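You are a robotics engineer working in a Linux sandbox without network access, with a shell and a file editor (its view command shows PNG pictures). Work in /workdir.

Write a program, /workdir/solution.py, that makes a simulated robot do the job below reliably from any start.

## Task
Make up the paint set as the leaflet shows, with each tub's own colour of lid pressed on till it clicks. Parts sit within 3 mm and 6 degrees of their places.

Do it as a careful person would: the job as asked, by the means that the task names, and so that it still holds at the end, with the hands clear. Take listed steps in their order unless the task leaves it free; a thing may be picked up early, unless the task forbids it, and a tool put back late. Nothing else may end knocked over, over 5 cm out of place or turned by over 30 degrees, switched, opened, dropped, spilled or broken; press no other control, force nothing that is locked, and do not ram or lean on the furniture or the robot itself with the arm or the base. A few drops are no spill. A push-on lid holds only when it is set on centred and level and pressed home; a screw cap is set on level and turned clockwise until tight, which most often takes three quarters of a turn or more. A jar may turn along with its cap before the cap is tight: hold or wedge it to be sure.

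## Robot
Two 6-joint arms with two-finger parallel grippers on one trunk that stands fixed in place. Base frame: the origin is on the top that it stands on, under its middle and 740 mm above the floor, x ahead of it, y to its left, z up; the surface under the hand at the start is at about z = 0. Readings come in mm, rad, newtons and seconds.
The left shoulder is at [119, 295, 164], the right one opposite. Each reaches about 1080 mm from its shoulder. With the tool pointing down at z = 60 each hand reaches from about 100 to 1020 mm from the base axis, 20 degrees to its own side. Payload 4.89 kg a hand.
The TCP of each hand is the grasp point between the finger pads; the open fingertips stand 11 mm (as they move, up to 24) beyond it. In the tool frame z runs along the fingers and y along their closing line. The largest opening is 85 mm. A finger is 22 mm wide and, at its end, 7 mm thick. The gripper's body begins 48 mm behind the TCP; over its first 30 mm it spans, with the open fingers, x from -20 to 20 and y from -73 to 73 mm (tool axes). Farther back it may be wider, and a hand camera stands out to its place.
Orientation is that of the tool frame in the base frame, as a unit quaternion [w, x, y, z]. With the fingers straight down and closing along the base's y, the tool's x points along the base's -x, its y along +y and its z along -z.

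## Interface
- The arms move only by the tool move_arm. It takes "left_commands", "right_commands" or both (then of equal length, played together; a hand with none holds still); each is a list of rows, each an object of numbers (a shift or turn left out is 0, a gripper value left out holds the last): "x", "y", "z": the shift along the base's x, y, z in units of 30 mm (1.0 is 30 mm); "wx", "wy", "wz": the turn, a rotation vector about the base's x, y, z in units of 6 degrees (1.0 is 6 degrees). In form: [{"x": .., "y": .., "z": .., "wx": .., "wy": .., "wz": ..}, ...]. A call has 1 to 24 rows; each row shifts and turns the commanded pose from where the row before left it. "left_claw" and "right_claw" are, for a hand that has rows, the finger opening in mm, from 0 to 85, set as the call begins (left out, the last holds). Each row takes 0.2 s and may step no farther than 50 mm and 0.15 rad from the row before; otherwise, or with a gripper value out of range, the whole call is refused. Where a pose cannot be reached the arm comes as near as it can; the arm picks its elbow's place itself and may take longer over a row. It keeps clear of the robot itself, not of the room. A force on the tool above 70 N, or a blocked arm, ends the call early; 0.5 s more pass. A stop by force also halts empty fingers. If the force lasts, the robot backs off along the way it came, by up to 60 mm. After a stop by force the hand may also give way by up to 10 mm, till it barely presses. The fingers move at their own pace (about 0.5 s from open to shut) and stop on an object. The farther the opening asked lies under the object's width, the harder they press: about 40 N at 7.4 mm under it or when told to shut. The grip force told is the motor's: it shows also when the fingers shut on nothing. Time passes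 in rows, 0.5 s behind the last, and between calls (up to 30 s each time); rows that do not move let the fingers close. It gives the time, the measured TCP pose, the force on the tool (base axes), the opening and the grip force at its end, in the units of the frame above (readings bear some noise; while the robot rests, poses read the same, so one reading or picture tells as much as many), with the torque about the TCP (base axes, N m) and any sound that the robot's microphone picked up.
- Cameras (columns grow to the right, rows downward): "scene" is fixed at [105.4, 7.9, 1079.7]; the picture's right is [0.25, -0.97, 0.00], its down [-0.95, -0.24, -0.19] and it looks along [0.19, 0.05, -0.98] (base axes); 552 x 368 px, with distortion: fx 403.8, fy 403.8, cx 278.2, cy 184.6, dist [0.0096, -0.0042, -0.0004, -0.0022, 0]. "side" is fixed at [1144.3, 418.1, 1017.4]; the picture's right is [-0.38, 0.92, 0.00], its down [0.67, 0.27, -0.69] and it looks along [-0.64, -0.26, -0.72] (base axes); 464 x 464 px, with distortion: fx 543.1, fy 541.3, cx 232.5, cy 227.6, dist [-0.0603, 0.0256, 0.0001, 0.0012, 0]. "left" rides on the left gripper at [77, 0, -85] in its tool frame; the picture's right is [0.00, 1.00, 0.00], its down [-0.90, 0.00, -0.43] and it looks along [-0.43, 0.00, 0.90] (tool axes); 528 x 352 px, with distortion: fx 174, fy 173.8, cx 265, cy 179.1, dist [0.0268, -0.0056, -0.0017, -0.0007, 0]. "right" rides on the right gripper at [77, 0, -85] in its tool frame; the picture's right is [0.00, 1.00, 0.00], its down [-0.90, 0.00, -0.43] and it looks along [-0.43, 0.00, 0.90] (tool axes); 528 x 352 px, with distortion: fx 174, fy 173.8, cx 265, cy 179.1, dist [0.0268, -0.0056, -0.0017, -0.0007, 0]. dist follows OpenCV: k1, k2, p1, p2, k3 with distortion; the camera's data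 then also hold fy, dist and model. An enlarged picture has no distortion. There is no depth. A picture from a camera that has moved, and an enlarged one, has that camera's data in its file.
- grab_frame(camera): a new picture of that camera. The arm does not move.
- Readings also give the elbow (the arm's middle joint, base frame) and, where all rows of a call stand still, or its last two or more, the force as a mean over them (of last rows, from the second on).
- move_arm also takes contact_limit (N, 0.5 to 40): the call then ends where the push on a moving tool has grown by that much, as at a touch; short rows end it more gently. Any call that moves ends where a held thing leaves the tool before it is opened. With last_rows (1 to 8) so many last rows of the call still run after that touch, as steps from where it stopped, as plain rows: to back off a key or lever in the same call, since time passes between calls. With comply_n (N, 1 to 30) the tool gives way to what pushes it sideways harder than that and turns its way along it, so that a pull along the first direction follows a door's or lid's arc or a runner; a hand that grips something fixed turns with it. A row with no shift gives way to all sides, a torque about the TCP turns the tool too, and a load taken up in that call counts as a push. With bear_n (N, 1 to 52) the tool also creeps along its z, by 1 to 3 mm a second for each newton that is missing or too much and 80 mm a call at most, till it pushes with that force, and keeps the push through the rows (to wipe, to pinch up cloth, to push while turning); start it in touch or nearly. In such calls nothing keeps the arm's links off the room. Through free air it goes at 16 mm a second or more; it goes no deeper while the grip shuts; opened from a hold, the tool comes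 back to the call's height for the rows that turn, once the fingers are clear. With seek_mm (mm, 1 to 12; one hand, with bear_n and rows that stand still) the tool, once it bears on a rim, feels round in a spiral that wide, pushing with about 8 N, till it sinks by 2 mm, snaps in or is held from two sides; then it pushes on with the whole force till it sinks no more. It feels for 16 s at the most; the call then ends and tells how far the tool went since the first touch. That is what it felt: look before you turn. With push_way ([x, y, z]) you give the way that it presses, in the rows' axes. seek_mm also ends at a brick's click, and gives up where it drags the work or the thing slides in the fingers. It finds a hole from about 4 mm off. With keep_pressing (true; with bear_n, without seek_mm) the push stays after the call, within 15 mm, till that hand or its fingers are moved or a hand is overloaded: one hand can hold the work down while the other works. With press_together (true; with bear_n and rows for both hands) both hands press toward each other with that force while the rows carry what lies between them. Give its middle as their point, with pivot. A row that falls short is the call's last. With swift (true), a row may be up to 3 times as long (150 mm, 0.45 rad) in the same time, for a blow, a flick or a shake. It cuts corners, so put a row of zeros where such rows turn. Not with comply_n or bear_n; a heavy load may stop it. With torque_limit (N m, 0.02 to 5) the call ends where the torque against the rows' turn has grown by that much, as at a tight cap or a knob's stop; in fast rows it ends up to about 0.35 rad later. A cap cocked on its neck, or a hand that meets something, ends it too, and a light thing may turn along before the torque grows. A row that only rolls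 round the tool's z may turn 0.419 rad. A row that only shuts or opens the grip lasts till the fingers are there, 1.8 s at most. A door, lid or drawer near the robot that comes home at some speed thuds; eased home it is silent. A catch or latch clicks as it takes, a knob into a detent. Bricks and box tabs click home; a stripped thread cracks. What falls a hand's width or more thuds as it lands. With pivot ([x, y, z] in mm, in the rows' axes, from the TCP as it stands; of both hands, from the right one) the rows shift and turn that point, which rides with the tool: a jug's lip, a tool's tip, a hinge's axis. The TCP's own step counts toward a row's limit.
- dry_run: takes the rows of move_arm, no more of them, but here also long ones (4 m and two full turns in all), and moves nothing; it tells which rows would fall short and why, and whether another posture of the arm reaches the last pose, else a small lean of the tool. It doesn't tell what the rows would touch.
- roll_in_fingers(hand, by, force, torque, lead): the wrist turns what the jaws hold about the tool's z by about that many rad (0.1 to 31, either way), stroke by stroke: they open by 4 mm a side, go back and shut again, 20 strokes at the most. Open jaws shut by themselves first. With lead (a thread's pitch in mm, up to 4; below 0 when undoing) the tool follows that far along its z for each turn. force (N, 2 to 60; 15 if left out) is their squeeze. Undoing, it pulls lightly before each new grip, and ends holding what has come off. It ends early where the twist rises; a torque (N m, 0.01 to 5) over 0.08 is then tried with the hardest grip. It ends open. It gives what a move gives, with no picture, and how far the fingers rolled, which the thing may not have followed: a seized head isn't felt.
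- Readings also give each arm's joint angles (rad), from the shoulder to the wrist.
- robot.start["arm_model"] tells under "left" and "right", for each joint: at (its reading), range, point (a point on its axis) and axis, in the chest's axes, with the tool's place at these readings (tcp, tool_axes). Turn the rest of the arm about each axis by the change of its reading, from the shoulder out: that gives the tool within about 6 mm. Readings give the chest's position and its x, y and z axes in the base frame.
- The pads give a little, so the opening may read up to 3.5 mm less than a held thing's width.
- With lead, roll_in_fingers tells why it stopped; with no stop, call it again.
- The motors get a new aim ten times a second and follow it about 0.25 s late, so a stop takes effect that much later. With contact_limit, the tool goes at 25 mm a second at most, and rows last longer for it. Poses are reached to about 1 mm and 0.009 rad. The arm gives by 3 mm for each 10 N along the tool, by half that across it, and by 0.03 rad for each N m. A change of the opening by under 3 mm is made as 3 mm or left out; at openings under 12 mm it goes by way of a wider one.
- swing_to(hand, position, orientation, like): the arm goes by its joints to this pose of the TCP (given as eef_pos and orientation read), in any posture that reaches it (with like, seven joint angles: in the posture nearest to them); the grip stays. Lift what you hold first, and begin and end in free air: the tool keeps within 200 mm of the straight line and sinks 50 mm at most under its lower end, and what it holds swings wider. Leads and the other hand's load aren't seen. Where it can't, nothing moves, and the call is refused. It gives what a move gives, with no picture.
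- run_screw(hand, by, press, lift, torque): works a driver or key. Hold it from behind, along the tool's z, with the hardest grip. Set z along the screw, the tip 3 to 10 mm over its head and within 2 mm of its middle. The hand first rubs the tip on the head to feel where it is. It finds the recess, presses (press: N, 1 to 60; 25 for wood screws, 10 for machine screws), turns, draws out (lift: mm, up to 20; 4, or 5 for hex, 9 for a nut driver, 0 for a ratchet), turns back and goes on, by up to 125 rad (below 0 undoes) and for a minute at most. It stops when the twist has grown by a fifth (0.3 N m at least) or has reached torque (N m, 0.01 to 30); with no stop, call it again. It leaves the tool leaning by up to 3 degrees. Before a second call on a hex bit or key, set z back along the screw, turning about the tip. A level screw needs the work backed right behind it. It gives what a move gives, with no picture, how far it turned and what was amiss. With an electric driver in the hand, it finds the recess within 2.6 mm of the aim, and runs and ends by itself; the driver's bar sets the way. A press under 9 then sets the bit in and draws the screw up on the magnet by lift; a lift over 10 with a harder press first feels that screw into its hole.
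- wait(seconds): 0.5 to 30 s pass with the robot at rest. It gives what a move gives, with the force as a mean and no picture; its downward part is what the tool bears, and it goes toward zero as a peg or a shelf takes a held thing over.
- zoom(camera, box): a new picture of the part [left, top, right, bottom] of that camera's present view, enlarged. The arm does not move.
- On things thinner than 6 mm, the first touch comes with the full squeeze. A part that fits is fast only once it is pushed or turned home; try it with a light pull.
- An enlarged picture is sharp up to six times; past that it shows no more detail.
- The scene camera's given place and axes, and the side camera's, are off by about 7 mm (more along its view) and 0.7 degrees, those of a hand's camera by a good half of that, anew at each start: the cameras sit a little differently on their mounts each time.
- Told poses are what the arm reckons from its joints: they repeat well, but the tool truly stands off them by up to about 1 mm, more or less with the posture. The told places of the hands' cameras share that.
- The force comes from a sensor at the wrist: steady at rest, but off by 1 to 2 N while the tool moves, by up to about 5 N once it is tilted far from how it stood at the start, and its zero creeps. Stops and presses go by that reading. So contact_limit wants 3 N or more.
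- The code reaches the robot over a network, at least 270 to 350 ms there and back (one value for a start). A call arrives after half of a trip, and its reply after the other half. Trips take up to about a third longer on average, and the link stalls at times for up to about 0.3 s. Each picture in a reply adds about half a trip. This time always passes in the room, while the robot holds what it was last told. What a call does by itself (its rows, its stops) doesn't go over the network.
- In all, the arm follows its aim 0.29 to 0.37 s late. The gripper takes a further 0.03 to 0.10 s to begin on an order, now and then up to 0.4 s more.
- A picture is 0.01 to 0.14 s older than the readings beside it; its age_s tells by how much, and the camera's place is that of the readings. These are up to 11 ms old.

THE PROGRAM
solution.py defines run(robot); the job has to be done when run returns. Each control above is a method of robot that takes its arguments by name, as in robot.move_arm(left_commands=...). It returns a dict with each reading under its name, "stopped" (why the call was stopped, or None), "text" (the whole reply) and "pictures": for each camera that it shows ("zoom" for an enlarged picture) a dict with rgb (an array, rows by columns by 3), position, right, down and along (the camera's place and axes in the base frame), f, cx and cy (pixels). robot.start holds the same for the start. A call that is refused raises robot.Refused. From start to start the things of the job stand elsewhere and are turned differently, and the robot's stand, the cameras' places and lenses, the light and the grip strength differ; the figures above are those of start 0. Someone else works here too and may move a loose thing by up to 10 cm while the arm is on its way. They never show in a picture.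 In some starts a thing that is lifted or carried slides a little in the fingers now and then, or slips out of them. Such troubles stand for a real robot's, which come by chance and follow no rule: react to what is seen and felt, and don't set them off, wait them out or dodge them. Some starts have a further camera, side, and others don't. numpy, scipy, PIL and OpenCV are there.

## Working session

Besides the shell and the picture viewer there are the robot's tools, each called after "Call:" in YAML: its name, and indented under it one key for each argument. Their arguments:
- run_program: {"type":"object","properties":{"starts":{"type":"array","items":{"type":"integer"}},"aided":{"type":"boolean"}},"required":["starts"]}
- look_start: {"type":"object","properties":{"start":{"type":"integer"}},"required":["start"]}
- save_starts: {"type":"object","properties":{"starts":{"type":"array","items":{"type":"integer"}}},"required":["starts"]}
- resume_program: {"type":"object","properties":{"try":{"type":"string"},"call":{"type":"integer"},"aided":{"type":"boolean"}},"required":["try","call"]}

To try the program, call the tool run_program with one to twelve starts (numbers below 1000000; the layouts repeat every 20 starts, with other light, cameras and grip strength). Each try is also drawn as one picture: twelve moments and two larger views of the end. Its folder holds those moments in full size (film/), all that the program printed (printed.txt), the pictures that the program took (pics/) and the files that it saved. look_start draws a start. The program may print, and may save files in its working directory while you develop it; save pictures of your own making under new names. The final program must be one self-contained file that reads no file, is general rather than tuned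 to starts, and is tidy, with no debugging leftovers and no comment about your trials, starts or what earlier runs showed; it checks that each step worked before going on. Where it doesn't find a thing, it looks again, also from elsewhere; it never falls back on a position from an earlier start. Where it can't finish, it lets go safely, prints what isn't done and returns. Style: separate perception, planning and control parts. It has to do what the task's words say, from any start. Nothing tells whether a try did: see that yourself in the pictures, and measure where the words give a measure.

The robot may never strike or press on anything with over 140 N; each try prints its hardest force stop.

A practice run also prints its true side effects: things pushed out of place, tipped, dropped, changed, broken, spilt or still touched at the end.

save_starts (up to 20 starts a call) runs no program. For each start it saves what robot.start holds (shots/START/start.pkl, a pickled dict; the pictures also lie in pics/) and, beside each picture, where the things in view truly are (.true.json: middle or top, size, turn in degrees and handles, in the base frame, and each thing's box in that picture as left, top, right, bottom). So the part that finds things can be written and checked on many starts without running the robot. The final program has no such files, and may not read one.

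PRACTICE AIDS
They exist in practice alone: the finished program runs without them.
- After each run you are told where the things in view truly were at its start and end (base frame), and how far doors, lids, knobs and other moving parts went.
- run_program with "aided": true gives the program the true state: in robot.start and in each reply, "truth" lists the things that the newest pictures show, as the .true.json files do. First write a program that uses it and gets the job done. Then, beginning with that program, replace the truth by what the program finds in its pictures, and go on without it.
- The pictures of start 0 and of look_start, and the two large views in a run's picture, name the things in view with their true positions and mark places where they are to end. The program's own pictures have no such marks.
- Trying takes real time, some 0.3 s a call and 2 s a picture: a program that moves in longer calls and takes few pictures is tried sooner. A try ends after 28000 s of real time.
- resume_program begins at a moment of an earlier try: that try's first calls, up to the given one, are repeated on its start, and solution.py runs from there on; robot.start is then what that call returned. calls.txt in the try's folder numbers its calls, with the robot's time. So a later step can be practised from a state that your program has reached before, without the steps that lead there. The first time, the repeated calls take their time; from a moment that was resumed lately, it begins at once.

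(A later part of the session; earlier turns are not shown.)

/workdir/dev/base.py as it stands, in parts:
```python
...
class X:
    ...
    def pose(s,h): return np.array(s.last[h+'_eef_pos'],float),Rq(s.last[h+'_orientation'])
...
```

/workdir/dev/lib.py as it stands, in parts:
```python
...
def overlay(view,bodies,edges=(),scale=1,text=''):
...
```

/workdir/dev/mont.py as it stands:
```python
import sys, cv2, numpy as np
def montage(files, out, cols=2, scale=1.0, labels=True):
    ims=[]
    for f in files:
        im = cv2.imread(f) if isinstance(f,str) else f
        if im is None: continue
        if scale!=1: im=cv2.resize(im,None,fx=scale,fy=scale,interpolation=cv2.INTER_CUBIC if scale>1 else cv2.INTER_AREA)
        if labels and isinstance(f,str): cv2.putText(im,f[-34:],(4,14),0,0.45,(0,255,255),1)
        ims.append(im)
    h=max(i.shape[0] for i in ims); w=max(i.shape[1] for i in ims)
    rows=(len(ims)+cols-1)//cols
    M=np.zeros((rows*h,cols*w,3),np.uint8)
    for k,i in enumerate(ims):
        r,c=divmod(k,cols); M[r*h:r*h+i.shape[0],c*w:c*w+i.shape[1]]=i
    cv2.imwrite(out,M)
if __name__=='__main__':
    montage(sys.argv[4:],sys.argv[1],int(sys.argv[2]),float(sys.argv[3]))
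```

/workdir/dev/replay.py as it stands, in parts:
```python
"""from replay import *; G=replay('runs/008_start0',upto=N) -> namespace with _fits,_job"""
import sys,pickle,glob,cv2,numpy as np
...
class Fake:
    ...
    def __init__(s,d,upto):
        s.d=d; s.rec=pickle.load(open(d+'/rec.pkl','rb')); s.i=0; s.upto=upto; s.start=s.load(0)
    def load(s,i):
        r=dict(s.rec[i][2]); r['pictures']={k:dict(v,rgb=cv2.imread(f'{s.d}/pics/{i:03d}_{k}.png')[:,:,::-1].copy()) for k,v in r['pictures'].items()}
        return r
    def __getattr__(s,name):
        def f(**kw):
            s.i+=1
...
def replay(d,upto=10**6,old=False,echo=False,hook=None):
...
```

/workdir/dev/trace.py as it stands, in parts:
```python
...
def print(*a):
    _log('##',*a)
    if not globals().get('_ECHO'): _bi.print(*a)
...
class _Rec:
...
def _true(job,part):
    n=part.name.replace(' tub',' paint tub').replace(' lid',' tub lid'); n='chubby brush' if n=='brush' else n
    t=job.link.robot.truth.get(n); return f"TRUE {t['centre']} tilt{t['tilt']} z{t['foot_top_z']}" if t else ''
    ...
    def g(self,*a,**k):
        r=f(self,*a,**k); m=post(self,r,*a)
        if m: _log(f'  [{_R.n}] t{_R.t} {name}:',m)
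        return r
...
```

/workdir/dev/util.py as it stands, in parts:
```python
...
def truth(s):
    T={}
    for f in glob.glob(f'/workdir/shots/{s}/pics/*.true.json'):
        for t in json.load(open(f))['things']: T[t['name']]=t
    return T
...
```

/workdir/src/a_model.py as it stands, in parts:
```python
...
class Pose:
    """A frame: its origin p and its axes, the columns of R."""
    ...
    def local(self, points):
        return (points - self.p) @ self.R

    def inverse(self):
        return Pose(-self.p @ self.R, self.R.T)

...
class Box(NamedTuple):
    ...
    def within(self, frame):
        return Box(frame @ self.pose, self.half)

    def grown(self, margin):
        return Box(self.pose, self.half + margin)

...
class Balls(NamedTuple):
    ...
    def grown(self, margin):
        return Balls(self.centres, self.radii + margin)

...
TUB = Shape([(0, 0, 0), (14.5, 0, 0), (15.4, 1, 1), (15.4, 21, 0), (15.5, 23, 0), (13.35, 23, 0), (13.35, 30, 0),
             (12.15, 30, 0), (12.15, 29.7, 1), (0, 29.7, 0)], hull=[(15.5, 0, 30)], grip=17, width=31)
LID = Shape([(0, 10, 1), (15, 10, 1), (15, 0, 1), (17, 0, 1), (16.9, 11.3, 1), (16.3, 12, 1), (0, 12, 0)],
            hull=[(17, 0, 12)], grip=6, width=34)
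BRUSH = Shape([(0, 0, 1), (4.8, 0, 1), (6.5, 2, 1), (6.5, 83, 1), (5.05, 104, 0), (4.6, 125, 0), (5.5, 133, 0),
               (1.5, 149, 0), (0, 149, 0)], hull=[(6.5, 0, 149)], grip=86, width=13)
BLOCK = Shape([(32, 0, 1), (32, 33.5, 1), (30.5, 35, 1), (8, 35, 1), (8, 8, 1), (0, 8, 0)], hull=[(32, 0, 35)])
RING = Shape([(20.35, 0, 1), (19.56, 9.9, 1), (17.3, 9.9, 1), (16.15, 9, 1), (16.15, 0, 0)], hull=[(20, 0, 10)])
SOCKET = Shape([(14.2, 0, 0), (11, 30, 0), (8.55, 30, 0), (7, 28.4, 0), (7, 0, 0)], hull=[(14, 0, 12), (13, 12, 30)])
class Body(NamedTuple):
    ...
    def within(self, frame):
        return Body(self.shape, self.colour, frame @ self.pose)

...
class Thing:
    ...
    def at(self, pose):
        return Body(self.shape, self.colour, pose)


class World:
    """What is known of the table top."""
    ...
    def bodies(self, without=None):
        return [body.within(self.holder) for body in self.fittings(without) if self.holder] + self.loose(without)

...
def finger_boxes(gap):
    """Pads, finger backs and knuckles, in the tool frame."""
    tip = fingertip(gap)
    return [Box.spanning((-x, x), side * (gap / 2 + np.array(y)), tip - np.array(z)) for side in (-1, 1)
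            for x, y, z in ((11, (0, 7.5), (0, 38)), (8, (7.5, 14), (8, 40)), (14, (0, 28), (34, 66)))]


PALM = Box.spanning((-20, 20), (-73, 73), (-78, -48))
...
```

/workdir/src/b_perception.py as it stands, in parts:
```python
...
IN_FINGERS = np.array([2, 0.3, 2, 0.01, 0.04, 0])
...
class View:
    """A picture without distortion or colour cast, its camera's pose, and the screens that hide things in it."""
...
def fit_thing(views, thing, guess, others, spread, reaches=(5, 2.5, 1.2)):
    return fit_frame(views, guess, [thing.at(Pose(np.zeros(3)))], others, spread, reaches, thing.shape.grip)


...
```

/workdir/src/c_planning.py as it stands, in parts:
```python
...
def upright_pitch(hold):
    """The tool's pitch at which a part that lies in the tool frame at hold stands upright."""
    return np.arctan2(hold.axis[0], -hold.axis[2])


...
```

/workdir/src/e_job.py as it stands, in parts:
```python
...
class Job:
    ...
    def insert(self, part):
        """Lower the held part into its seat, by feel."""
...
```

```bash
cd /workdir; cut -c1-190 runs/009_start1/trace.txt | head -150
```

```text
  [13] t22.8 survey: holder [217.3, 133.1, 0.0] lean0 yaw150 stand [548.5, 249.5, 0.0] lean0 yaw-3 missing ['yellow tub', 'orange tub', 'red tub']
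  [27] t60.1 calibrate: right [-1.2  0.5 -0.6] [-0.25 -0.17 -0.13] holder [208.9, 139.8, 0.0] lean0 yaw151
  [27] t60.1 prepare: shift [-8.4  6.6  0. ] strangers []
  [36] t76.8 survey: holder [208.8, 139.8, 0.0] lean0 yaw150 stand [540.5, 255.2, 0.0] lean0 yaw-3 missing ['yellow tub', 'orange tub', 'red tub']
  [49] t105.5 calibrate: left [ 5.4 -0.8 -6. ] [-0.33  0.02  0.27] holder [208.3, 139.7, 0.0] lean0 yaw150
  [59] t122.7 measure: yellow tub [394.5, 344.3, 0.0] lean0 yaw0 sup1.00/98 TRUE [395.0, 345.0, 15.0] tilt0 z[0.0, 30.0]
    [62] t128.8 lim 5 [394.2, 344.8, 36.9] F [0.3, 0.0, 0.0] gap 47.2 
  [64] t132.5 take: yellow tub left seat hold [-0.  -0.  37.3] pitch 0.0 gap 30.4
  [67] t136.5 measure_hold: [ 0.4 -0.3 37.4] pitch -0.5 sup0.83/82 TRUE [142.0, 142.0, 71.0] tilt0 z[56.0, 86.0]
  [68] t138.3 hover: goal [143.  142.2  45.4] holder [207.9 139.1] 150.1 sup0.96/287
    [69] t141.8 lim 4 [143.3, 141.9, 52.6] F [0.7, 0.1, -0.8] gap 30.4 stopped in row 13 (left hand): touch; the commanded pose now l
    [70] t144.1 lim 9 [143.4, 142.0, 45.2] F [0.4, -0.6, 0.9] gap 30.4 stopped in row 7 (left hand): touch; the commanded pose now li
  [73] t147.6 is_seated: yellow tub True off [-0.8  0.3 -1.5] lean 0.0 sup0.97/90 TRUE [144.0, 142.0, 23.0] tilt0 z[8.0, 38.0]
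  [81] t158.9 survey: holder [209.0, 139.8, 0.0] lean0 yaw150 stand [540.5, 256.0, 0.0] lean0 yaw-3 missing ['orange tub']
  [101] t202.7 examine: orange tub hint [413.  32.  16.] -> None TRUE [181.0, 385.0, 15.0] tilt0 z[0.0, 30.0]
## Trouble: the right hand has no free way to [187. 372. 175.].
## Trouble: the right hand has no free way to [193. 378. 175.].
## Trouble: the right hand has no free way to [195. 386. 175.].
    [111] dry right hand would fall short: row 20 (row 20: the arm would meet the robot's body; short by 48.0 mm and 0.0 rad; no clear posture reaches the last pose from here)
    [112] dry right hand would fall short: row 20 (row 20: the arm would meet the robot's body; short by 55.0 mm and 0.0 rad; no clear posture reaches the last pose from here)
## Trouble: the right hand has no free way to [187. 356. 200.].
  [121] t255.9 measure: red tub [443.6, 269.3, -0.0] lean0 yaw0 sup1.00/97 TRUE [444.0, 269.0, 15.0] tilt0 z[0.0, 30.0]
    [124] t262.0 lim 5 [443.9, 269.4, 37.5] F [0.5, 0.4, 0.3] gap 47.2 
  [126] t265.7 take: red tub right seat hold [ 0.3  0.  37.7] pitch -0.0 gap 30.8
  [129] t269.3 measure_hold: [ 0.3  0.2 39.1] pitch -1.4 sup1.00/84 TRUE [242.0, 84.0, 71.0] tilt0 z[56.0, 86.0]
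  [130] t271.1 hover: goal [244.2  84.3  47.1] holder [208.6 139.5] 150.7 sup0.94/308
    [131] t274.9 lim 4 [244.4, 84.6, 46.0] F [0.5, 0.0, 1.2] gap 30.8 stopped in row 14 (right hand): touch; the commanded pose now 
  [134] t278.4 is_seated: red tub True off [-0.2 -1.1 -2.9] lean 0.0 sup0.95/91 TRUE [245.0, 85.0, 23.0] tilt0 z[8.0, 38.0]
  [140] t286.0 measure: purple tub [464.7, 162.3, -0.0] lean0 yaw0 sup0.77/97 TRUE [465.0, 163.0, 15.0] tilt0 z[0.0, 30.0]
    [143] t292.0 lim 5 [464.6, 162.2, 37.7] F [0.2, -0.4, -0.4] gap 47.2 
  [145] t295.9 take: purple tub right seat hold [-0.1 -0.  37.8] pitch 0.1 gap 30.8
  [148] t299.7 measure_hold: [-0.6  0.2 39.9] pitch -1.1 sup1.00/85 TRUE [174.0, 193.0, 71.0] tilt0 z[56.0, 86.0]
  [149] t301.8 hover: goal [172.4 193.2  47.9] holder [208.7 139.8] 150.6 sup0.94/329
    [150] t305.6 lim 4 [172.6, 193.2, 46.0] F [0.5, 0.3, 0.7] gap 30.8 stopped in row 14 (right hand): touch; the commanded pose now 
  [153] t309.2 is_seated: purple tub True off [ 0.  -0.3 -2.9] lean 0.0 sup0.94/94 TRUE [173.0, 194.0, 23.0] tilt0 z[8.0, 38.0]
  [159] t317.0 measure: blue tub [383.4, 129.8, 0.0] lean0 yaw0 sup0.73/97 TRUE [383.0, 130.0, 15.0] tilt0 z[0.0, 30.0]
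    [162] t323.1 lim 5 [383.3, 129.9, 36.7] F [0.0, -0.5, 0.1] gap 47.6 
  [164] t326.8 take: blue tub right seat hold [ 0.1 -0.  36.9] pitch -0.2 gap 30.8
  [167] t329.6 measure_hold: [-0.4  0.1 39.1] pitch -1.6 sup0.99/85 TRUE [225.0, 165.0, 71.0] tilt0 z[56.0, 86.0]
  [168] t331.5 hover: goal [222.2 165.3  47.1] holder [208.7 139.9] 150.6 sup0.89/283
    [169] t335.4 lim 4 [222.6, 165.3, 45.4] F [0.1, 0.1, 1.0] gap 30.8 stopped in row 14 (right hand): touch; the commanded pose now 
  [172] t338.9 is_seated: blue tub True off [-0.1  0.1 -2.3] lean 0.0 sup0.77/93 TRUE [223.0, 166.0, 23.0] tilt0 z[8.0, 38.0]
  [178] t345.9 measure: green tub [204.7, 309.1, 0.0] lean0 yaw0 sup0.77/98 TRUE [205.0, 309.0, 15.0] tilt0 z[0.0, 30.0]
    [181] t351.9 lim 5 [204.8, 308.7, 37.3] F [-0.2, -0.3, 0.1] gap 47.6 
  [183] t355.7 take: green tub right seat hold [-0.1  0.  37.6] pitch -0.0 gap 30.8
  [186] t358.7 measure_hold: [-0.6  0.1 39.1] pitch -0.8 sup0.98/86 TRUE [276.0, 137.0, 71.0] tilt0 z[56.0, 87.0]
  [187] t360.6 hover: goal [273.  136.7  47.1] holder [208.8 139.7] 150.4 sup0.80/168
    [188] t364.4 lim 4 [273.2, 136.8, 45.9] F [-0.4, 0.4, 1.1] gap 30.8 stopped in row 14 (right hand): touch; the commanded pose now 
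  [191] t368.1 is_seated: green tub False off [-1.4 -1.1 -5.2] lean 0.0 sup0.82/93 TRUE [274.0, 137.0, 23.0] tilt0 z[8.0, 38.0]
## Trouble: the green tub does not show in its seat.
## Trouble: no way was found to take the green tub.
## Trouble: no way was found to take the green tub.
## Trouble: no way was found to take the green tub.
  [207] t405.1 measure: yellow lid [291.2, -59.9, 0.0] lean0 yaw0 sup1.00/50 TRUE [291.0, -60.0, 6.0] tilt0 z[0.0, 12.0]
    [210] t411.1 lim 5 [291.6, -59.7, 26.3] F [-0.1, -0.6, 0.0] gap 50.8 
  [212] t414.8 take: yellow lid right seat hold [ 0.3 -0.  26.2] pitch 0.1 gap 33.6
  [215] t418.2 measure_hold: [ 1.2  0.5 25.9] pitch 0.3 sup0.97/31 TRUE [143.0, 140.0, 62.0] tilt0 z[56.0, 68.0]
  [216] t420.0 hover: goal [144.9 142.2  56.9] holder [208.8 140. ] 150.7 sup0.80/148
    [217] t422.3 lim 4 [144.4, 142.9, 62.4] F [-0.1, 0.2, 0.4] gap 33.6 stopped in row 7 (right hand): touch; the commanded pose now l
  [221] t425.6 measure_hold: [ 1.4  0.7 25.8] pitch -0.5 sup1.00/32 TRUE [145.0, 142.0, 62.0] tilt0 z[56.0, 68.0]
  [222] t427.5 hover: goal [144.7 142.1  56.8] holder [208.7 140. ] 150.5 sup0.83/138
    [223] t429.8 lim 4 [144.7, 141.7, 62.6] F [-0.2, -0.4, 0.0] gap 33.6 stopped in row 7 (right hand): touch; the commanded pose now l
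  [227] t432.9 measure_hold: [ 1.3  0.6 25.8] pitch -2.0 sup1.00/31 TRUE [145.0, 142.0, 62.0] tilt0 z[56.0, 68.0]
  [228] t434.8 hover: goal [144.1 141.8  56.8] holder [208.8 140. ] 150.7 sup0.80/136
    [230] t438.3 lim 4 [143.0, 141.0, 62.0] F [0.2, 0.2, -0.4] gap 33.6 stopped in row 7 (right hand): touch; the commanded pose now l
  [234] t441.8 measure_hold: [ 1.2  0.5 26. ] pitch -2.0 sup1.00/34 TRUE [144.0, 142.0, 61.0] tilt2 z[55.0, 68.0]
  [235] t443.7 hover: goal [143.8 141.7  57. ] holder [208.6 139.9] 150.7 sup0.79/140
    [237] t447.2 lim 4 [144.8, 142.5, 62.8] F [0.2, -0.2, -0.8] gap 33.6 stopped in row 7 (right hand): touch; the commanded pose now l
  [241] t450.8 measure_hold: [ 1.8  0.5 25.5] pitch -5.3 sup1.00/27 TRUE [144.0, 141.0, 62.0] tilt1 z[55.0, 68.0]
  [242] t452.6 hover: goal [142.9 141.4  56.6] holder [208.6 139.7] 150.6 sup0.79/140
    [244] t456.1 lim 4 [140.8, 140.7, 62.4] F [-0.3, 0.1, 0.3] gap 33.6 stopped in row 7 (right hand): touch; the commanded pose now l
  [248] t459.6 measure_hold: [ 1.6  0.5 25.6] pitch -4.8 sup1.00/28 TRUE [144.0, 142.0, 62.0] tilt3 z[55.0, 69.0]
  [249] t461.5 hover: goal [143.1 141.9  56.7] holder [208.7 140.2] 150.7 sup0.80/151
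    [251] t464.8 lim 4 [145.6, 142.0, 64.2] F [-0.7, -0.4, 0.0] gap 33.6 stopped in row 7 (right hand): touch; the commanded pose now l
## Trouble: the yellow lid does not go into its seat.
    [256] t475.2 lim 4 [389.1, 240.7, 26.1] F [0.0, 0.3, 1.4] gap 33.6 stopped in row 16 (right hand): touch; the commanded pose now 
  [258] t478.8 set_down: done
  [265] t485.7 measure: yellow lid [390.3, 240.7, 0.0] lean0 yaw0 sup0.98/50 TRUE [390.0, 241.0, 6.0] tilt0 z[0.0, 12.0]
    [268] t491.8 lim 5 [391.0, 240.5, 25.7] F [-0.3, -0.3, 0.5] gap 50.0 
  [270] t495.5 take: yellow lid right seat hold [ 0.6  0.  25.7] pitch 0.2 gap 33.6
  [273] t499.0 measure_hold: [ 1.4  0.5 25.2] pitch -1.7 sup0.97/32 TRUE [144.0, 140.0, 63.0] tilt0 z[56.0, 69.0]
  [274] t500.9 hover: goal [144.3 141.9  56.2] holder [208.8 139.9] 150.6 sup0.81/128
    [275] t503.4 lim 4 [143.7, 142.1, 57.6] F [-1.1, 0.4, -1.0] gap 33.6 heard: snap stopped in row 8 (right hand): touch; the commanded pose now l
    [276] t505.8 lim 16 [144.3, 142.3, 56.9] F [-0.5, 0.5, 1.2] gap 33.6 stopped in row 8 (right hand): touch; the commanded pose now l
  [279] t509.3 is_seated: yellow lid True off [0.3 0.4 1.8] lean 0.0 sup1.00/31 TRUE [144.0, 142.0, 37.0] tilt0 z[31.0, 43.0]
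  [285] t518.5 measure: red lid [119.9, -39.3, -0.0] lean0 yaw0 sup0.98/49 TRUE [119.0, -40.0, 6.0] tilt0 z[0.0, 12.0]
    [288] t524.8 lim 5 [122.5, -43.1, 27.8] F [0.0, 0.2, 0.4] gap 50.0 
## Trouble: the fingers did not close on the red lid.
## Trouble: the red lid is not as it was seen.
  [305] t546.6 measure: red lid [55.2, -79.3, 0.0] lean0 yaw0 sup0.94/49 TRUE [55.0, -79.0, 6.0] tilt0 z[0.0, 12.0]
    [308] t552.7 lim 5 [55.1, -84.9, 29.1] F [-0.5, 0.6, 0.0] gap 50.0 
  [310] t556.4 take: red lid right seat hold [-0.7  0.  29.6] pitch 12.2 gap 33.6
  [313] t560.2 measure_hold: [ 0.2  0.4 29.4] pitch 11.7 sup0.96/26 TRUE [244.0, 86.0, 63.0] tilt0 z[57.0, 69.0]
  [314] t562.1 hover: goal [246.4  79.5  59.7] holder [209.  139.9] 150.9 sup0.82/203
    [315] t564.6 lim 4 [246.2, 79.4, 61.4] F [0.5, 0.1, 1.6] gap 33.6 stopped in row 8 (right hand): touch; the commanded pose now l
    [316] t567.0 lim 16 [246.8, 79.7, 60.4] F [0.3, 0.7, 1.4] gap 33.6 heard: snap stopped in row 8 (right hand): touch; the commanded pose now l
  [319] t570.5 is_seated: red lid True off [-0.  -0.8  2.8] lean 0.0 sup1.00/25 TRUE [245.0, 85.0, 37.0] tilt0 z[31.0, 43.0]
  [325] t577.9 measure: purple lid [253.9, -172.6, -0.0] lean0 yaw0 sup1.00/52 TRUE [253.0, -173.0, 6.0] tilt0 z[0.0, 12.0]
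    [328] t583.8 lim 5 [254.0, -173.4, 25.4] F [0.3, -0.2, 0.1] gap 50.4 
  [330] t587.5 take: purple lid right seat hold [-0.3 -0.  25.4] pitch -0.2 gap 34.0
  [333] t591.9 measure_hold: [-0.2  0.5 25.8] pitch 0.6 sup1.00/32 TRUE [173.0, 194.0, 63.0] tilt1 z[56.0, 69.0]
  [334] t593.7 hover: goal [173.  194.6  56.8] holder [209.1 140.2] 150.5 sup0.74/145
    [335] t596.2 lim 4 [173.3, 194.6, 57.5] F [-0.1, 0.2, 1.9] gap 34.0 stopped in row 8 (right hand): touch; the commanded pose now l
    [336] t598.7 lim 16 [173.4, 195.3, 55.6] F [0.0, 0.1, 0.5] gap 34.0 heard: snap stopped in row 8 (right hand): touch; the commanded pose now l
  [339] t602.2 is_seated: purple lid True off [ 0.8 -0.8  0.2] lean 0.0 sup1.00/28 TRUE [173.0, 195.0, 37.0] tilt0 z[31.0, 43.0]
  [345] t610.7 measure: blue lid [442.1, -197.8, 0.0] lean0 yaw0 sup0.98/52 TRUE [441.0, -198.0, 6.0] tilt0 z[0.0, 12.0]
    [348] t616.8 lim 5 [442.0, -198.1, 26.1] F [0.0, 0.1, 0.3] gap 49.6 
  [350] t620.6 take: blue lid right seat hold [ 0.3  0.  26.1] pitch -0.0 gap 33.6
  [353] t625.5 measure_hold: [ 0.1  0.5 26.1] pitch -1.3 sup0.97/32 TRUE [224.0, 166.0, 63.0] tilt0 z[57.0, 69.0]
  [354] t627.5 hover: goal [223.1 166.2  57.1] holder [209.1 140.1] 150.7 sup0.91/155
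    [355] t630.1 lim 4 [222.9, 166.2, 57.5] F [-0.4, -0.2, -0.6] gap 33.6 heard: snap stopped in row 8 (right hand): touch; the commanded pose now l
    [356] t632.5 lim 16 [223.5, 167.0, 56.8] F [-0.1, -0.2, 1.0] gap 33.6 stopped in row 8 (right hand): touch; the commanded pose now l
  [359] t636.2 is_seated: blue lid True off [-0.3 -0.5 -0.6] lean 0.0 sup1.00/29 TRUE [224.0, 166.0, 37.0] tilt0 z[31.0, 43.0]
  [365] t643.4 measure: brush [400.8, 3.9, 8.0] lean0 yaw0 sup0.98/45 TRUE [400.0, 4.0, 83.0] tilt0 z[8.0, 157.0]
    [368] t649.6 lim 5 [400.7, 3.5, 114.7] F [-0.5, -0.2, -0.2] gap 28.8 
  [370] t653.3 take: brush right seat hold [-1.00e-01  0.00e+00  1.07e+02] pitch 0.3 gap 12.8
  [373] t657.4 measure_hold: [  1.1   0.5 104.7] pitch 0.5 sup0.00/7 TRUE [95.0, 169.0, 130.0] tilt0 z[56.0, 205.0]
  [374] t660.3 hover: goal [ 97.1 168.3 112.7] holder [209.5 139.4] 150.3 sup0.92/61
    [375] t664.0 lim 4 [96.9, 169.3, 114.9] F [-0.3, 0.4, 0.6] gap 12.8 stopped in row 14 (right hand): touch; the commanded pose now 
  [378] t667.6 is_seated: brush True off [-5.   0.5  2.5] lean 3.6 sup0.83/47 TRUE [95.0, 170.0, 83.0] tilt0 z[8.0, 157.0]
  [385] t678.4 is_seated: yellow lid True off [-0.3 -0.5  0.4] lean 0.0 sup1.00/57 TRUE [144.0, 142.0, 37.0] tilt0 z[31.0, 43.0]
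  [385] t678.4 is_seated: red lid True off [-0.2 -0.1  1.2] lean 0.0 sup0.99/71 TRUE [245.0, 85.0, 37.0] tilt0 z[31.0, 43.0]
  [385] t678.4 is_seated: purple lid True off [ 0.4 -0.6 -0.6] lean 0.0 sup1.00/54 TRUE [173.0, 195.0, 37.0] tilt0 z[31.0, 43.0]
  [385] t678.4 is_seated: blue lid True off [-0.2 -0.5 -0. ] lean 0.0 sup1.00/56 TRUE [224.0, 166.0, 37.0] tilt0 z[31.0, 43.0]
  [385] t678.4 is_seated: brush True off [-2.9 -1.   1.1] lean 2.1 sup0.97/124 TRUE [95.0, 170.0, 83.0] tilt0 z[8.0, 157.0]
## Not done: orange tub, green tub, orange lid, green lid.
END t678.4 calls 385 cpu 75
```

```bash
cd /workdir; grep -n -B6 -A3 "Trouble" runs/009_start3/trace.txt | cut -c1-190 | head -30; grep -h is_seated runs/009_start[23]/trace.txt | cut -c1-150
```

```text
34-    [113] t200.6 lim 5 [488.4, 104.8, 36.5] F [-0.3, 0.4, 0.2] gap 47.6 
35-  [115] t204.4 take: blue tub right seat hold [-0.1 -0.  36.8] pitch 0.0 gap 30.7
36-  [118] t208.2 measure_hold: [-1.1 -0.1 39.5] pitch -1.4 sup0.94/85 TRUE [197.0, 133.0, 71.0] tilt0 z[56.0, 86.0]
37-  [119] t210.2 hover: goal [199.6 132.3  47.5] holder [222.7 149.4] -56.8 sup0.84/206
38-    [120] t214.1 lim 4 [199.1, 132.5, 44.9] F [-0.3, 0.8, 1.0] gap 30.7 stopped in row 14 (right hand): touch; the commanded pose now 
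39-  [123] t217.7 is_seated: blue tub False off [-1.3 -0.9 -5.6] lean 0.0 sup0.69/93 TRUE [197.0, 132.0, 23.0] tilt0 z[8.0, 38.0]
40:## Trouble: the blue tub does not show in its seat.
41:## Trouble: no way was found to take the blue tub.
42:## Trouble: no way was found to take the blue tub.
43:## Trouble: no way was found to take the blue tub.
44-  [139] t253.8 measure: green tub [402.3, 275.6, -0.0] lean0 yaw0 sup1.00/98 TRUE [401.0, 275.0, 15.0] tilt0 z[0.0, 30.0]
45-    [142] t260.0 lim 5 [402.8, 276.2, 37.4] F [-0.4, 0.4, 0.0] gap 46.8 
46-  [144] t263.8 take: green tub right seat hold [ 0.2  0.  37.5] pitch -0.0 gap 30.7
  [45] t91.4 is_seated: yellow tub True off [-0.1 -0.7 -2.9] lean 0.0 sup0.99/93 TRUE [390.0, -34.0, 23.0] tilt0 z[8.0, 38.0]
  [64] t121.6 is_seated: orange tub True off [ 0.5 -0.4 -2.5] lean 0.0 sup0.96/94 TRUE [390.0, 24.0, 23.0] tilt0 z[8.0, 38.0]
  [83] t152.6 is_seated: red tub True off [-0.2 -0.4 -2.1] lean 0.0 sup0.95/94 TRUE [390.0, 83.0, 23.0] tilt0 z[8.0, 38.0]
  [118] t224.1 is_seated: purple tub True off [ 0.  -0.6 -3.1] lean 0.0 sup0.93/91 TRUE [330.0, -35.0, 23.0] tilt0 z[8.0, 38.0]
  [137] t254.9 is_seated: blue tub True off [-0.8 -1.  -4.2] lean 0.0 sup0.90/91 TRUE [330.0, 24.0, 23.0] tilt0 z[8.0, 38.0]
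  [161] t305.3 is_seated: green tub True off [ 0.2  1.3 -3. ] lean 0.0 sup0.94/95 TRUE [330.0, 82.0, 23.0] tilt0 z[8.0, 38.0]
  [187] t346.2 is_seated: yellow lid True off [-0.4 -0.9  2.4] lean 0.0 sup1.00/29 TRUE [390.0, -35.0, 37.0] tilt0 z[31.0, 43.0]
  [207] t380.1 is_seated: orange lid True off [-0.5  0.   1.7] lean 0.0 sup1.00/31 TRUE [390.0, 24.0, 37.0] tilt0 z[31.0, 43.0]
  [233] t420.7 is_seated: red lid True off [-0.2 -0.1  1.3] lean 0.0 sup1.00/30 TRUE [390.0, 82.0, 37.0] tilt0 z[31.0, 43.0]
  [253] t453.1 is_seated: purple lid True off [-0.3  0.1  0.7] lean 0.0 sup1.00/31 TRUE [330.0, -34.0, 37.0] tilt0 z[31.0, 43.0]
  [273] t487.6 is_seated: blue lid True off [0.1 0.1 0.1] lean 0.0 sup1.00/31 TRUE [330.0, 23.0, 37.0] tilt0 z[31.0, 43.0]
  [293] t521.3 is_seated: green lid True off [0.  0.2 0.6] lean 0.0 sup1.00/31 TRUE [330.0, 81.0, 37.0] tilt0 z[31.0, 43.0]
  [312] t550.8 is_seated: brush True off [4.7 3.3 3.8] lean 4.3 sup0.74/34 TRUE [390.0, -90.0, 83.0] tilt0 z[8.0, 157.0]
  [319] t562.4 is_seated: yellow lid True off [ 0.7 -0.3  1.1] lean 0.0 sup0.96/49 TRUE [390.0, -35.0, 37.0] tilt0 z[31.0, 43.0]
  [319] t562.4 is_seated: orange lid True off [ 0.5 -0.3  0.7] lean 0.0 sup0.78/55 TRUE [390.0, 24.0, 37.0] tilt0 z[31.0, 43.0]
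  [319] t562.4 is_seated: red lid True off [ 0.4 -0.  -0.4] lean 0.0 sup0.76/58 TRUE [390.0, 82.0, 37.0] tilt0 z[31.0, 43.0]
  [319] t562.4 is_seated: purple lid True off [ 1.1 -0.2 -0.6] lean 0.0 sup0.76/55 TRUE [330.0, -35.0, 37.0] tilt0 z[31.0, 43.0]
  [319] t562.4 is_seated: blue lid True off [ 0.2  0.1 -1. ] lean 0.0 sup0.73/55 TRUE [330.0, 23.0, 37.0] tilt0 z[31.0, 43.0]
  [319] t562.4 is_seated: green lid True off [-0.2  0.3 -0.3] lean 0.0 sup0.72/54 TRUE [330.0, 81.0, 37.0] tilt0 z[31.0, 43.0]
  [319] t562.4 is_seated: brush True off [ 0.4 -1.1  0.4] lean 0.6 sup0.88/125 TRUE [390.0, -90.0, 83.0] tilt0 z[8.0, 157.0]
  [46] t92.8 is_seated: yellow tub True off [-0.8 -0.1 -2.1] lean 0.0 sup0.96/91 TRUE [279.0, 117.0, 23.0] tilt0 z[8.0, 38.0]
  [65] t123.6 is_seated: orange tub True off [ 0.1  0.1 -1.4] lean 0.0 sup1.00/92 TRUE [247.0, 165.0, 23.0] tilt0 z[8.0, 38.0]
  [84] t154.0 is_seated: red tub True off [-0.9 -0.6 -2.3] lean 0.0 sup0.96/92 TRUE [215.0, 214.0, 23.0] tilt0 z[8.0, 38.0]
  [104] t186.5 is_seated: purple tub True off [-1.2 -0.2 -4.2] lean 0.0 sup0.91/93 TRUE [229.0, 84.0, 23.0] tilt0 z[8.0, 38.0]
  [123] t217.7 is_seated: blue tub False off [-1.3 -0.9 -5.6] lean 0.0 sup0.69/93 TRUE [197.0, 132.0, 23.0] tilt0 z[8.0, 38.0]
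  [152] t276.9 is_seated: green tub True off [-0.7  0.2 -3.3] lean 0.0 sup0.89/93 TRUE [165.0, 181.0, 23.0] tilt0 z[8.0, 38.0]
  [175] t312.7 is_seated: yellow lid True off [0.4 1.  1.9] lean 0.0 sup1.00/28 TRUE [279.0, 118.0, 37.0] tilt0 z[31.0, 43.0]
  [195] t344.3 is_seated: orange lid True off [-0.3  0.6  0.7] lean 0.0 sup1.00/28 TRUE [247.0, 166.0, 37.0] tilt0 z[31.0, 43.0]
  [215] t378.1 is_seated: red lid True off [0.6 1.  1.8] lean 0.0 sup1.00/29 TRUE [215.0, 214.0, 37.0] tilt0 z[31.0, 43.0]
  [235] t412.2 is_seated: purple lid True off [-0.6  0.6 -0.2] lean 0.0 sup1.00/28 TRUE [229.0, 85.0, 37.0] tilt0 z[31.0, 43.0]
  [272] t485.4 is_seated: green lid True off [-0.3  0.4  0.1] lean 0.0 sup1.00/30 TRUE [165.0, 181.0, 37.0] tilt0 z[31.0, 43.0]
  [291] t516.2 is_seated: brush True off [ 0.1 -1.   0.6] lean 1.0 sup0.91/58 TRUE [309.0, 71.0, 83.0] tilt0 z[8.0, 157.0]
```

```bash
cd /workdir; ls runs/009_start1/pics | head -30; python3 dev/mont.py tmp/m1.png 2 1 runs/009_start1/pics/01[0-3]_zoom.png
```

```text
000_left.json
000_left.png
000_right.json
000_right.png
000_scene.json
000_scene.png
000_side.json
000_side.png
012_scene.json
012_scene.png
013_zoom.json
013_zoom.png
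014_zoom.json
014_zoom.png
015_zoom.json
015_zoom.png
016_zoom.json
016_zoom.png
024_zoom.json
024_zoom.png
028_zoom.json
028_zoom.png
031_zoom.json
031_zoom.png
035_zoom.json
035_zoom.png
043_scene.json
043_scene.png
044_zoom.json
044_zoom.png
```

View /workdir/tmp/m1.png

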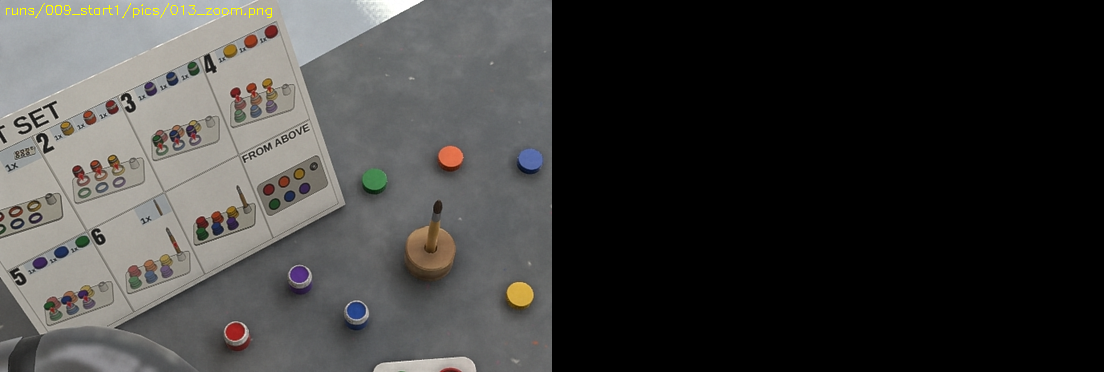

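```bash
cd /workdir; head -30 runs/009_start1/calls.txt | cut -c1-150; python3 dev/mont.py tmp/m1.png 2 1 runs/009_start1/pics/012_scene.png runs/009_start1/pics/01[456]_zoom.png
```

```text
1 1.3 s move_arm
2 2.9 s move_arm
3 3.2 s dry_run
4 9.0 s move_arm
5 10.8 s move_arm
6 11.2 s dry_run
7 17.2 s move_arm
8 22.8 s move_arm
9 23.2 s grab_frame
10 24.2 s zoom
11 24.7 s zoom
12 25.2 s zoom
13 25.8 s zoom
14 30.9 s dry_run
15 36.7 s move_arm
16 42.5 s move_arm
17 45.4 s move_arm
18 45.9 s zoom
19 46.6 s dry_run
20 50.4 s move_arm
21 50.7 s zoom
22 51.5 s dry_run
23 55.3 s move_arm
24 55.7 s zoom
25 56.4 s dry_run
26 60.1 s move_arm
27 60.4 s zoom
28 62.0 s dry_run
29 67.8 s move_arm
30 73.6 s move_arm
```

View /workdir/tmp/m1.png

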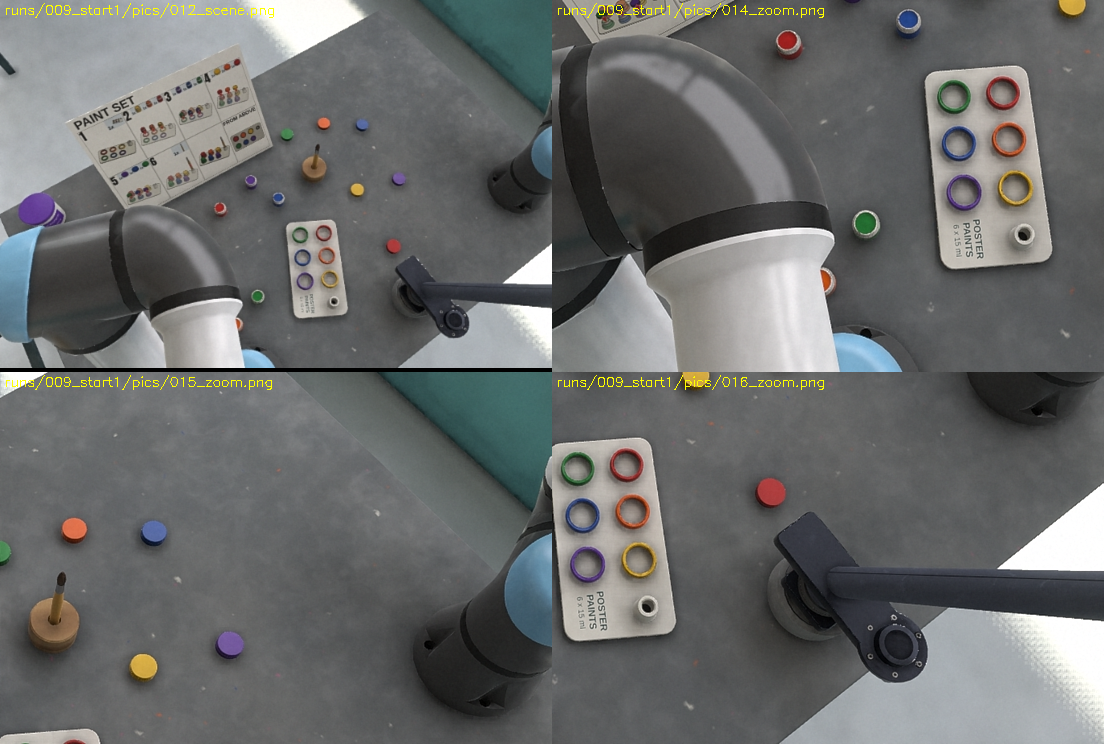

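```bash
cd /workdir; python3 - <<'EOF'
s=open('dev/replay.py').read()
s=s.replace("s.i=0; s.upto=upto; s.start=s.load(0)","s.i=0; s.upto=upto\n        s.files=sorted((f for f in glob.glob(d+'/pics/*.png') if not f.split('/')[-1].startswith('000')),key=lambda f:int(f.split('/')[-1].split('_')[0]))\n        s.index={}; it=iter(s.files)\n        for i,r in enumerate(s.rec):\n            for k in r[2]['pictures']: s.index[i,k]=next(it,None) if i else f'{d}/pics/000_{k}.png'\n        s.start=s.load(0)")
s=s.replace("cv2.imread(f'{s.d}/pics/{i:03d}_{k}.png')","cv2.imread(s.index[i,k])")
open('dev/replay.py','w').write(s)
EOF
cat > tmp/t5.py <<'EOF'
# collect the inputs of fits from old runs
import sys; sys.path.insert(0,'dev')
from replay import *
import copyreg
for d,upto in (('runs/008_start0',315),('runs/009_start1',999),('runs/009_start2',999),('runs/009_start3',999)):
    data=[]
    def plain(G,b): return (next(k for k in ('TUB','LID','BRUSH','BLOCK','RING','SOCKET') if G[k] is b.shape),b.colour,b.pose.p,b.pose.R)
    def hook(G):
        J=G['Job']; mh=J.measure_hold
        def f(self,view,tool):
            h=self.hand; g=h.hold; n=h.part.name.replace(' tub',' paint tub').replace(' lid',' tub lid'); n='chubby brush' if n=='brush' else n
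            data.append(dict(n=G['_R'].n,name=h.part.name,rgb=view.rgb,f=view.f,c=view.centre,cam=(view.pose.p,view.pose.R),tool=(tool.p,tool.R),gap=h.gap,hold=(g.p,g.R),others=[plain(G,b) for b in self.world.bodies()],truth=dict(G['_R'].truth[n]),holder=(self.world.holder.p,self.world.holder.R)))
            return mh(self,view,tool)
        J.measure_hold=f
    G=replay(d,upto,old=True,hook=hook); print(d,len(data),G['_out'][-1])
    pickle.dump(data,open('tmp/hold_'+d.split('/')[1]+'.pkl','wb'))
EOF
time python3 tmp/t5.py
```

```text
runs/008_start0 14 END t527.7 calls 315 cpu 57
runs/009_start1 16 END t678.4 calls 385 cpu 135
runs/009_start2 15 END t562.4 calls 319 cpu 54
runs/009_start3 13 END t527.9 calls 298 cpu 77
real	3m31.065s
user	5m20.301s
sys	0m3.683s
```

```bash
cd /workdir; cat > tmp/t6.py <<'EOF'
import sys; sys.path.insert(0,'dev')
from lib import *
SH=dict(TUB=TUB,LID=LID,BRUSH=BRUSH,BLOCK=BLOCK,RING=RING,SOCKET=SOCKET)
def load():
    for f in sorted(glob.glob('tmp/hold_*.pkl')):
        for d in pickle.load(open(f,'rb')):
            tool=Pose(*d['tool']); v=View(dict(rgb=d['rgb'],f=d['f'],cx=d['c'][0],cy=d['c'][1]),Pose(*d['cam']),[b.grown(1.5).within(tool) for b in finger_boxes(d['gap'])+[PALM]]); v.rgb=d['rgb']
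            part=next(p for p in World().parts if p.name==d['name'])
            yield f[9:-4],d,v,tool,part,Pose(*d['hold']),[Body(SH[s],c,Pose(p,R)) for s,c,p,R in d['others']]
if __name__=='__main__':
  ims=[]
  for name,d,v,tool,part,hold,others in load():
    fit=fit_thing([v],part,tool@hold,others,IN_FINGERS,(6,3,1.5,1.2)); h=tool.inverse()@fit.pose
    tr=tool.local(np.array(d['truth']['centre']))
    print(name,d['n'],f"{d['name']:11s}",'prior',hold(part.shape.middle).round(1),'fit',h(part.shape.middle).round(1),'true',tr.round(1),'pitch %.1f'%np.degrees(upright_pitch(h)),d['truth']['tilt'],'sup %.2f'%fit.support,getattr(fit,'bleed',''))
    if (name,d['n']) in (('009_start1',186),('009_start1',215),('009_start3',118),('009_start1',373)): ims.append(overlay(v,[part.at(fit.pose)]+others,fit.edges,1.5))
  montage(ims,'tmp/m1.png',2)
EOF
python3 tmp/t6.py
```

```text
008_start0 41 yellow tub  prior [-0.3  0.  22.6] fit [ 0.1 -0.1 22.6] true [-0.6 -0.4 22.4] pitch -0.2 0 sup 0.99 
008_start0 60 orange tub  prior [ 0.3  0.  21.8] fit [-0.2 -0.1 23. ] true [-0.4 -1.  22. ] pitch -0.7 0 sup 0.99 
008_start0 96 red tub     prior [-0.1  0.  21.7] fit [ 0.3 -0.2 21.9] true [-0.4  0.4 22.3] pitch -0.4 0 sup 0.96 
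008_start0 115 purple tub  prior [ 0.1  0.  22.1] fit [-1.  -0.1 24. ] true [-0.5  0.1 22.6] pitch -1.2 0 sup 0.88 
008_start0 139 blue tub    prior [ 0.4  0.  22.4] fit [ 0.4 -0.2 22.7] true [ 0.4 -0.  22.1] pitch -0.4 0 sup 0.88 
008_start0 158 green tub   prior [ 0.5  0.  22.4] fit [ 0.6 -0.3 22.6] true [-0.  -0.  21.7] pitch -0.2 0 sup 0.98 
008_start0 177 yellow lid  prior [-0.5  0.  19.8] fit [ 0.5 -0.1 19.3] true [-0.4 -0.1 20.1] pitch 1.8 0 sup 1.00 
008_start0 183 yellow lid  prior [ 0.5 -0.1 19.3] fit [ 0.3 -0.2 19.5] true [-1.1  0.3 19.9] pitch 1.2 2 sup 1.00 
008_start0 203 orange lid  prior [ 0.1  0.  19.5] fit [ 0.8 -0.3 19.8] true [ 0.5  0.5 20. ] pitch 2.7 0 sup 0.97 
008_start0 223 red lid     prior [ 0.4  0.  20. ] fit [ 0.9 -0.1 19.9] true [ 0.6  0.1 19.6] pitch 2.0 0 sup 1.00 
008_start0 243 purple lid  prior [-0.3  0.  20.5] fit [ 0.  -0.2 23.4] true [-0.1  0.1 23.1] pitch 1.0 1 sup 0.91 
008_start0 263 blue lid    prior [ 0.2  0.  19.8] fit [ 0.8 -0.1 19.8] true [ 0.6  0.2 20. ] pitch 1.4 0 sup 0.91 
008_start0 283 green lid   prior [-0.2  0.  19.9] fit [ 0.1 -0.2 19.8] true [-0.1  0.  20.1] pitch 0.3 0 sup 0.97 
008_start0 303 brush       prior [-0.   0.  32.3] fit [ 1.5 -0.1 30.1] true [-0.2 -0.1 32. ] pitch 0.7 0 sup 1.00 
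009_start1 67 yellow tub  prior [-0.   0.  22.3] fit [ 0.3 -0.4 22.4] true [ 0.2 -0.  22.2] pitch -0.5 0 sup 0.83 
009_start1 129 red tub     prior [ 0.3  0.  22.7] fit [-0.   0.4 24.1] true [ 0.4  0.2 22.7] pitch -1.4 0 sup 1.00 
009_start1 148 purple tub  prior [-0.1  0.  22.8] fit [-0.8  0.3 24.9] true [-0.4  0.2 23. ] pitch -1.1 0 sup 1.00 
009_start1 167 blue tub    prior [ 0.1  0.  21.9] fit [-0.8  0.3 24.1] true [-0.6 -0.2 22.3] pitch -1.6 0 sup 0.99 
009_start1 186 green tub   prior [-0.1  0.  22.6] fit [-0.8  0.4 24.1] true [-0.7  0.5 22.9] pitch -0.8 0 sup 0.98 
009_start1 215 yellow lid  prior [ 0.3  0.  20.2] fit [ 1.2  0.4 19.9] true [ 0.7  0.2 20.3] pitch 0.3 0 sup 0.97 
009_start1 221 yellow lid  prior [ 1.2  0.4 19.9] fit [ 1.3  0.6 19.8] true [ 0.4  0.1 19.9] pitch -0.5 0 sup 1.00 
009_start1 227 yellow lid  prior [ 1.3  0.6 19.8] fit [ 1.1  0.5 19.8] true [-0.1  0.2 20.4] pitch -2.0 0 sup 1.00 
009_start1 234 yellow lid  prior [ 1.1  0.5 19.8] fit [ 1.   0.4 20. ] true [ 0.2 -0.1 20.7] pitch -2.0 2 sup 1.00 
009_start1 241 yellow lid  prior [ 1.   0.4 20. ] fit [ 1.2  0.4 19.6] true [ 0.8 -0.2 20.3] pitch -5.3 1 sup 1.00 
009_start1 248 yellow lid  prior [ 1.2  0.4 19.6] fit [ 1.1  0.3 19.7] true [ 0.6 -0.3 19.8] pitch -4.8 3 sup 1.00 
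009_start1 273 yellow lid  prior [ 0.6  0.  19.7] fit [ 1.2  0.4 19.2] true [ 0.7 -0.4 19. ] pitch -1.7 0 sup 0.97 
009_start1 313 red lid     prior [ 0.6  0.  23.8] fit [ 1.4  0.4 23.5] true [ 1.2 -0.2 23.6] pitch 11.7 0 sup 0.96 
009_start1 333 purple lid  prior [-0.3  0.  19.4] fit [-0.2  0.4 19.8] true [-0.6  0.2 18.7] pitch 0.6 1 sup 1.00 
009_start1 353 blue lid    prior [ 0.3  0.  20.1] fit [-0.   0.5 20.1] true [ 0.1  0.4 19.4] pitch -1.3 0 sup 0.97 
009_start1 373 brush       prior [ 0.3  0.  32.5] fit [ 1.8  0.3 30.2] true [ 0.6 -0.1 32.6] pitch 0.5 0 sup 0.65 
009_start2 40 yellow tub  prior [-0.2  0.  22.6] fit [-0.3  0.4 23.7] true [ 0.1 -0.7 22.5] pitch -0.8 1 sup 0.98 
009_start2 59 orange tub  prior [-0.1  0.  22.7] fit [-0.4  0.5 24. ] true [ 0.8 -0.4 22.5] pitch -0.3 0 sup 1.00 
009_start2 78 red tub     prior [ 0.   0.  22.4] fit [-0.4  0.5 23.3] true [-0.5 -0.4 22.3] pitch -0.6 0 sup 0.95 
009_start2 113 purple tub  prior [-0.1  0.  22.1] fit [-0.4 -0.1 24.2] true [-0.8 -0.5 22. ] pitch -0.4 0 sup 1.00 
009_start2 132 blue tub    prior [-0.4  0.  22. ] fit [-0.6 -0.1 24.2] true [-1.1  0.3 21.8] pitch -0.6 0 sup 1.00 
009_start2 156 green tub   prior [-0.2  0.  22.5] fit [-0.3  0.2 23.9] true [-0.   0.4 22.5] pitch -0.7 0 sup 0.97 
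009_start2 175 yellow lid  prior [-0.3  0.  19.7] fit [ 0.3  0.4 19.8] true [ 0.2  0.7 19.7] pitch 3.7 0 sup 0.93 
009_start2 181 yellow lid  prior [ 0.3  0.4 19.8] fit [ 0.3  0.3 19.8] true [ 0.1  0.9 19.8] pitch 2.5 4 sup 1.00 
009_start2 201 orange lid  prior [ 0.1  0.  19.4] fit [ 0.7  0.1 18.9] true [ 0.5  0.3 19.4] pitch 0.5 0 sup 0.97 
009_start2 221 red lid     prior [-0.   0.  19.4] fit [ 0.5  0.4 19. ] true [-0.5  0.5 19.4] pitch 0.0 0 sup 0.97 
009_start2 227 red lid     prior [ 0.5  0.4 19. ] fit [ 0.6  0.4 18.8] true [-0.2  0.3 19.2] pitch -3.1 3 sup 0.97 
009_start2 247 purple lid  prior [ 0.3  0.  19.8] fit [ 0.1  0.4 19.9] true [ 0.4  0.4 19.6] pitch -0.8 0 sup 1.00 
009_start2 267 blue lid    prior [ 0.   0.  19.7] fit [-0.1  0.2 19.7] true [ 0.1  0.2 19.4] pitch -1.1 0 sup 1.00 
009_start2 287 green lid   prior [ 0.4  0.  19.9] fit [ 0.5  0.3 19.7] true [-0.   0.2 20.5] pitch -2.1 0 sup 1.00 
009_start2 307 brush       prior [-0.2  0.  31.7] fit [ 0.3  0.3 31.3] true [ 0.2  0.2 32. ] pitch 0.2 0 sup 0.97 
009_start3 41 yellow tub  prior [-0.1  0.  22.9] fit [-0.2 -0.2 24.4] true [-0.5 -0.1 23.2] pitch -1.0 0 sup 0.99 
009_start3 60 orange tub  prior [-0.   0.  22.3] fit [-0.1 -0.2 22.7] true [-1.1  0.6 22.5] pitch 0.1 0 sup 0.99 
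009_start3 79 red tub     prior [-0.3  0.  22.9] fit [-0.8 -0.2 24.3] true [-0.8  0.9 23.3] pitch -1.0 0 sup 1.00 
009_start3 98 purple tub  prior [-0.1  0.  22.5] fit [-1.2 -0.2 25.1] true [-0.3  0.8 22.7] pitch -1.2 0 sup 0.94 
009_start3 118 blue tub    prior [-0.1  0.  21.8] fit [-1.4 -0.2 24.5] true [-0.3  0.9 21.4] pitch -1.4 0 sup 0.94 
009_start3 147 green tub   prior [ 0.2  0.  22.5] fit [-0.7 -0.2 24.8] true [-0.3  0.7 22.3] pitch -1.1 0 sup 0.98 
009_start3 166 yellow lid  prior [ 0.3  0.  20. ] fit [ 1.1 -0.3 19.7] true [ 0.   1.  20.1] pitch 2.7 0 sup 1.00 
009_start3 169 yellow lid  prior [ 1.1 -0.3 19.7] fit [ 0.9 -0.3 19.7] true [ 0.3  0.5 19.6] pitch 1.3 2 sup 1.00 
009_start3 189 orange lid  prior [-0.5  0.  20.4] fit [ 0.4 -0.3 19.7] true [-1.   0.8 19.8] pitch 2.2 0 sup 1.00 
009_start3 209 red lid     prior [-0.2  0.  20.3] fit [ 0.2 -0.3 19.7] true [-0.2  0.8 19.4] pitch 1.2 0 sup 1.00 
009_start3 229 purple lid  prior [-0.8  0.  19.9] fit [-0.8 -0.3 20. ] true [-1.7  1.  19.4] pitch 2.4 0 sup 1.00 
009_start3 266 green lid   prior [-0.6  0.  20. ] fit [-1.3  0.3 20.7] true [-0.9 -0.2 20.1] pitch 0.7 1 sup 0.97 
009_start3 286 brush       prior [-0.4  0.  32.5] fit [-0.9  0.3 33. ] true [-0.3 -0.  32. ] pitch -0.2 0 sup 0.98 
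```

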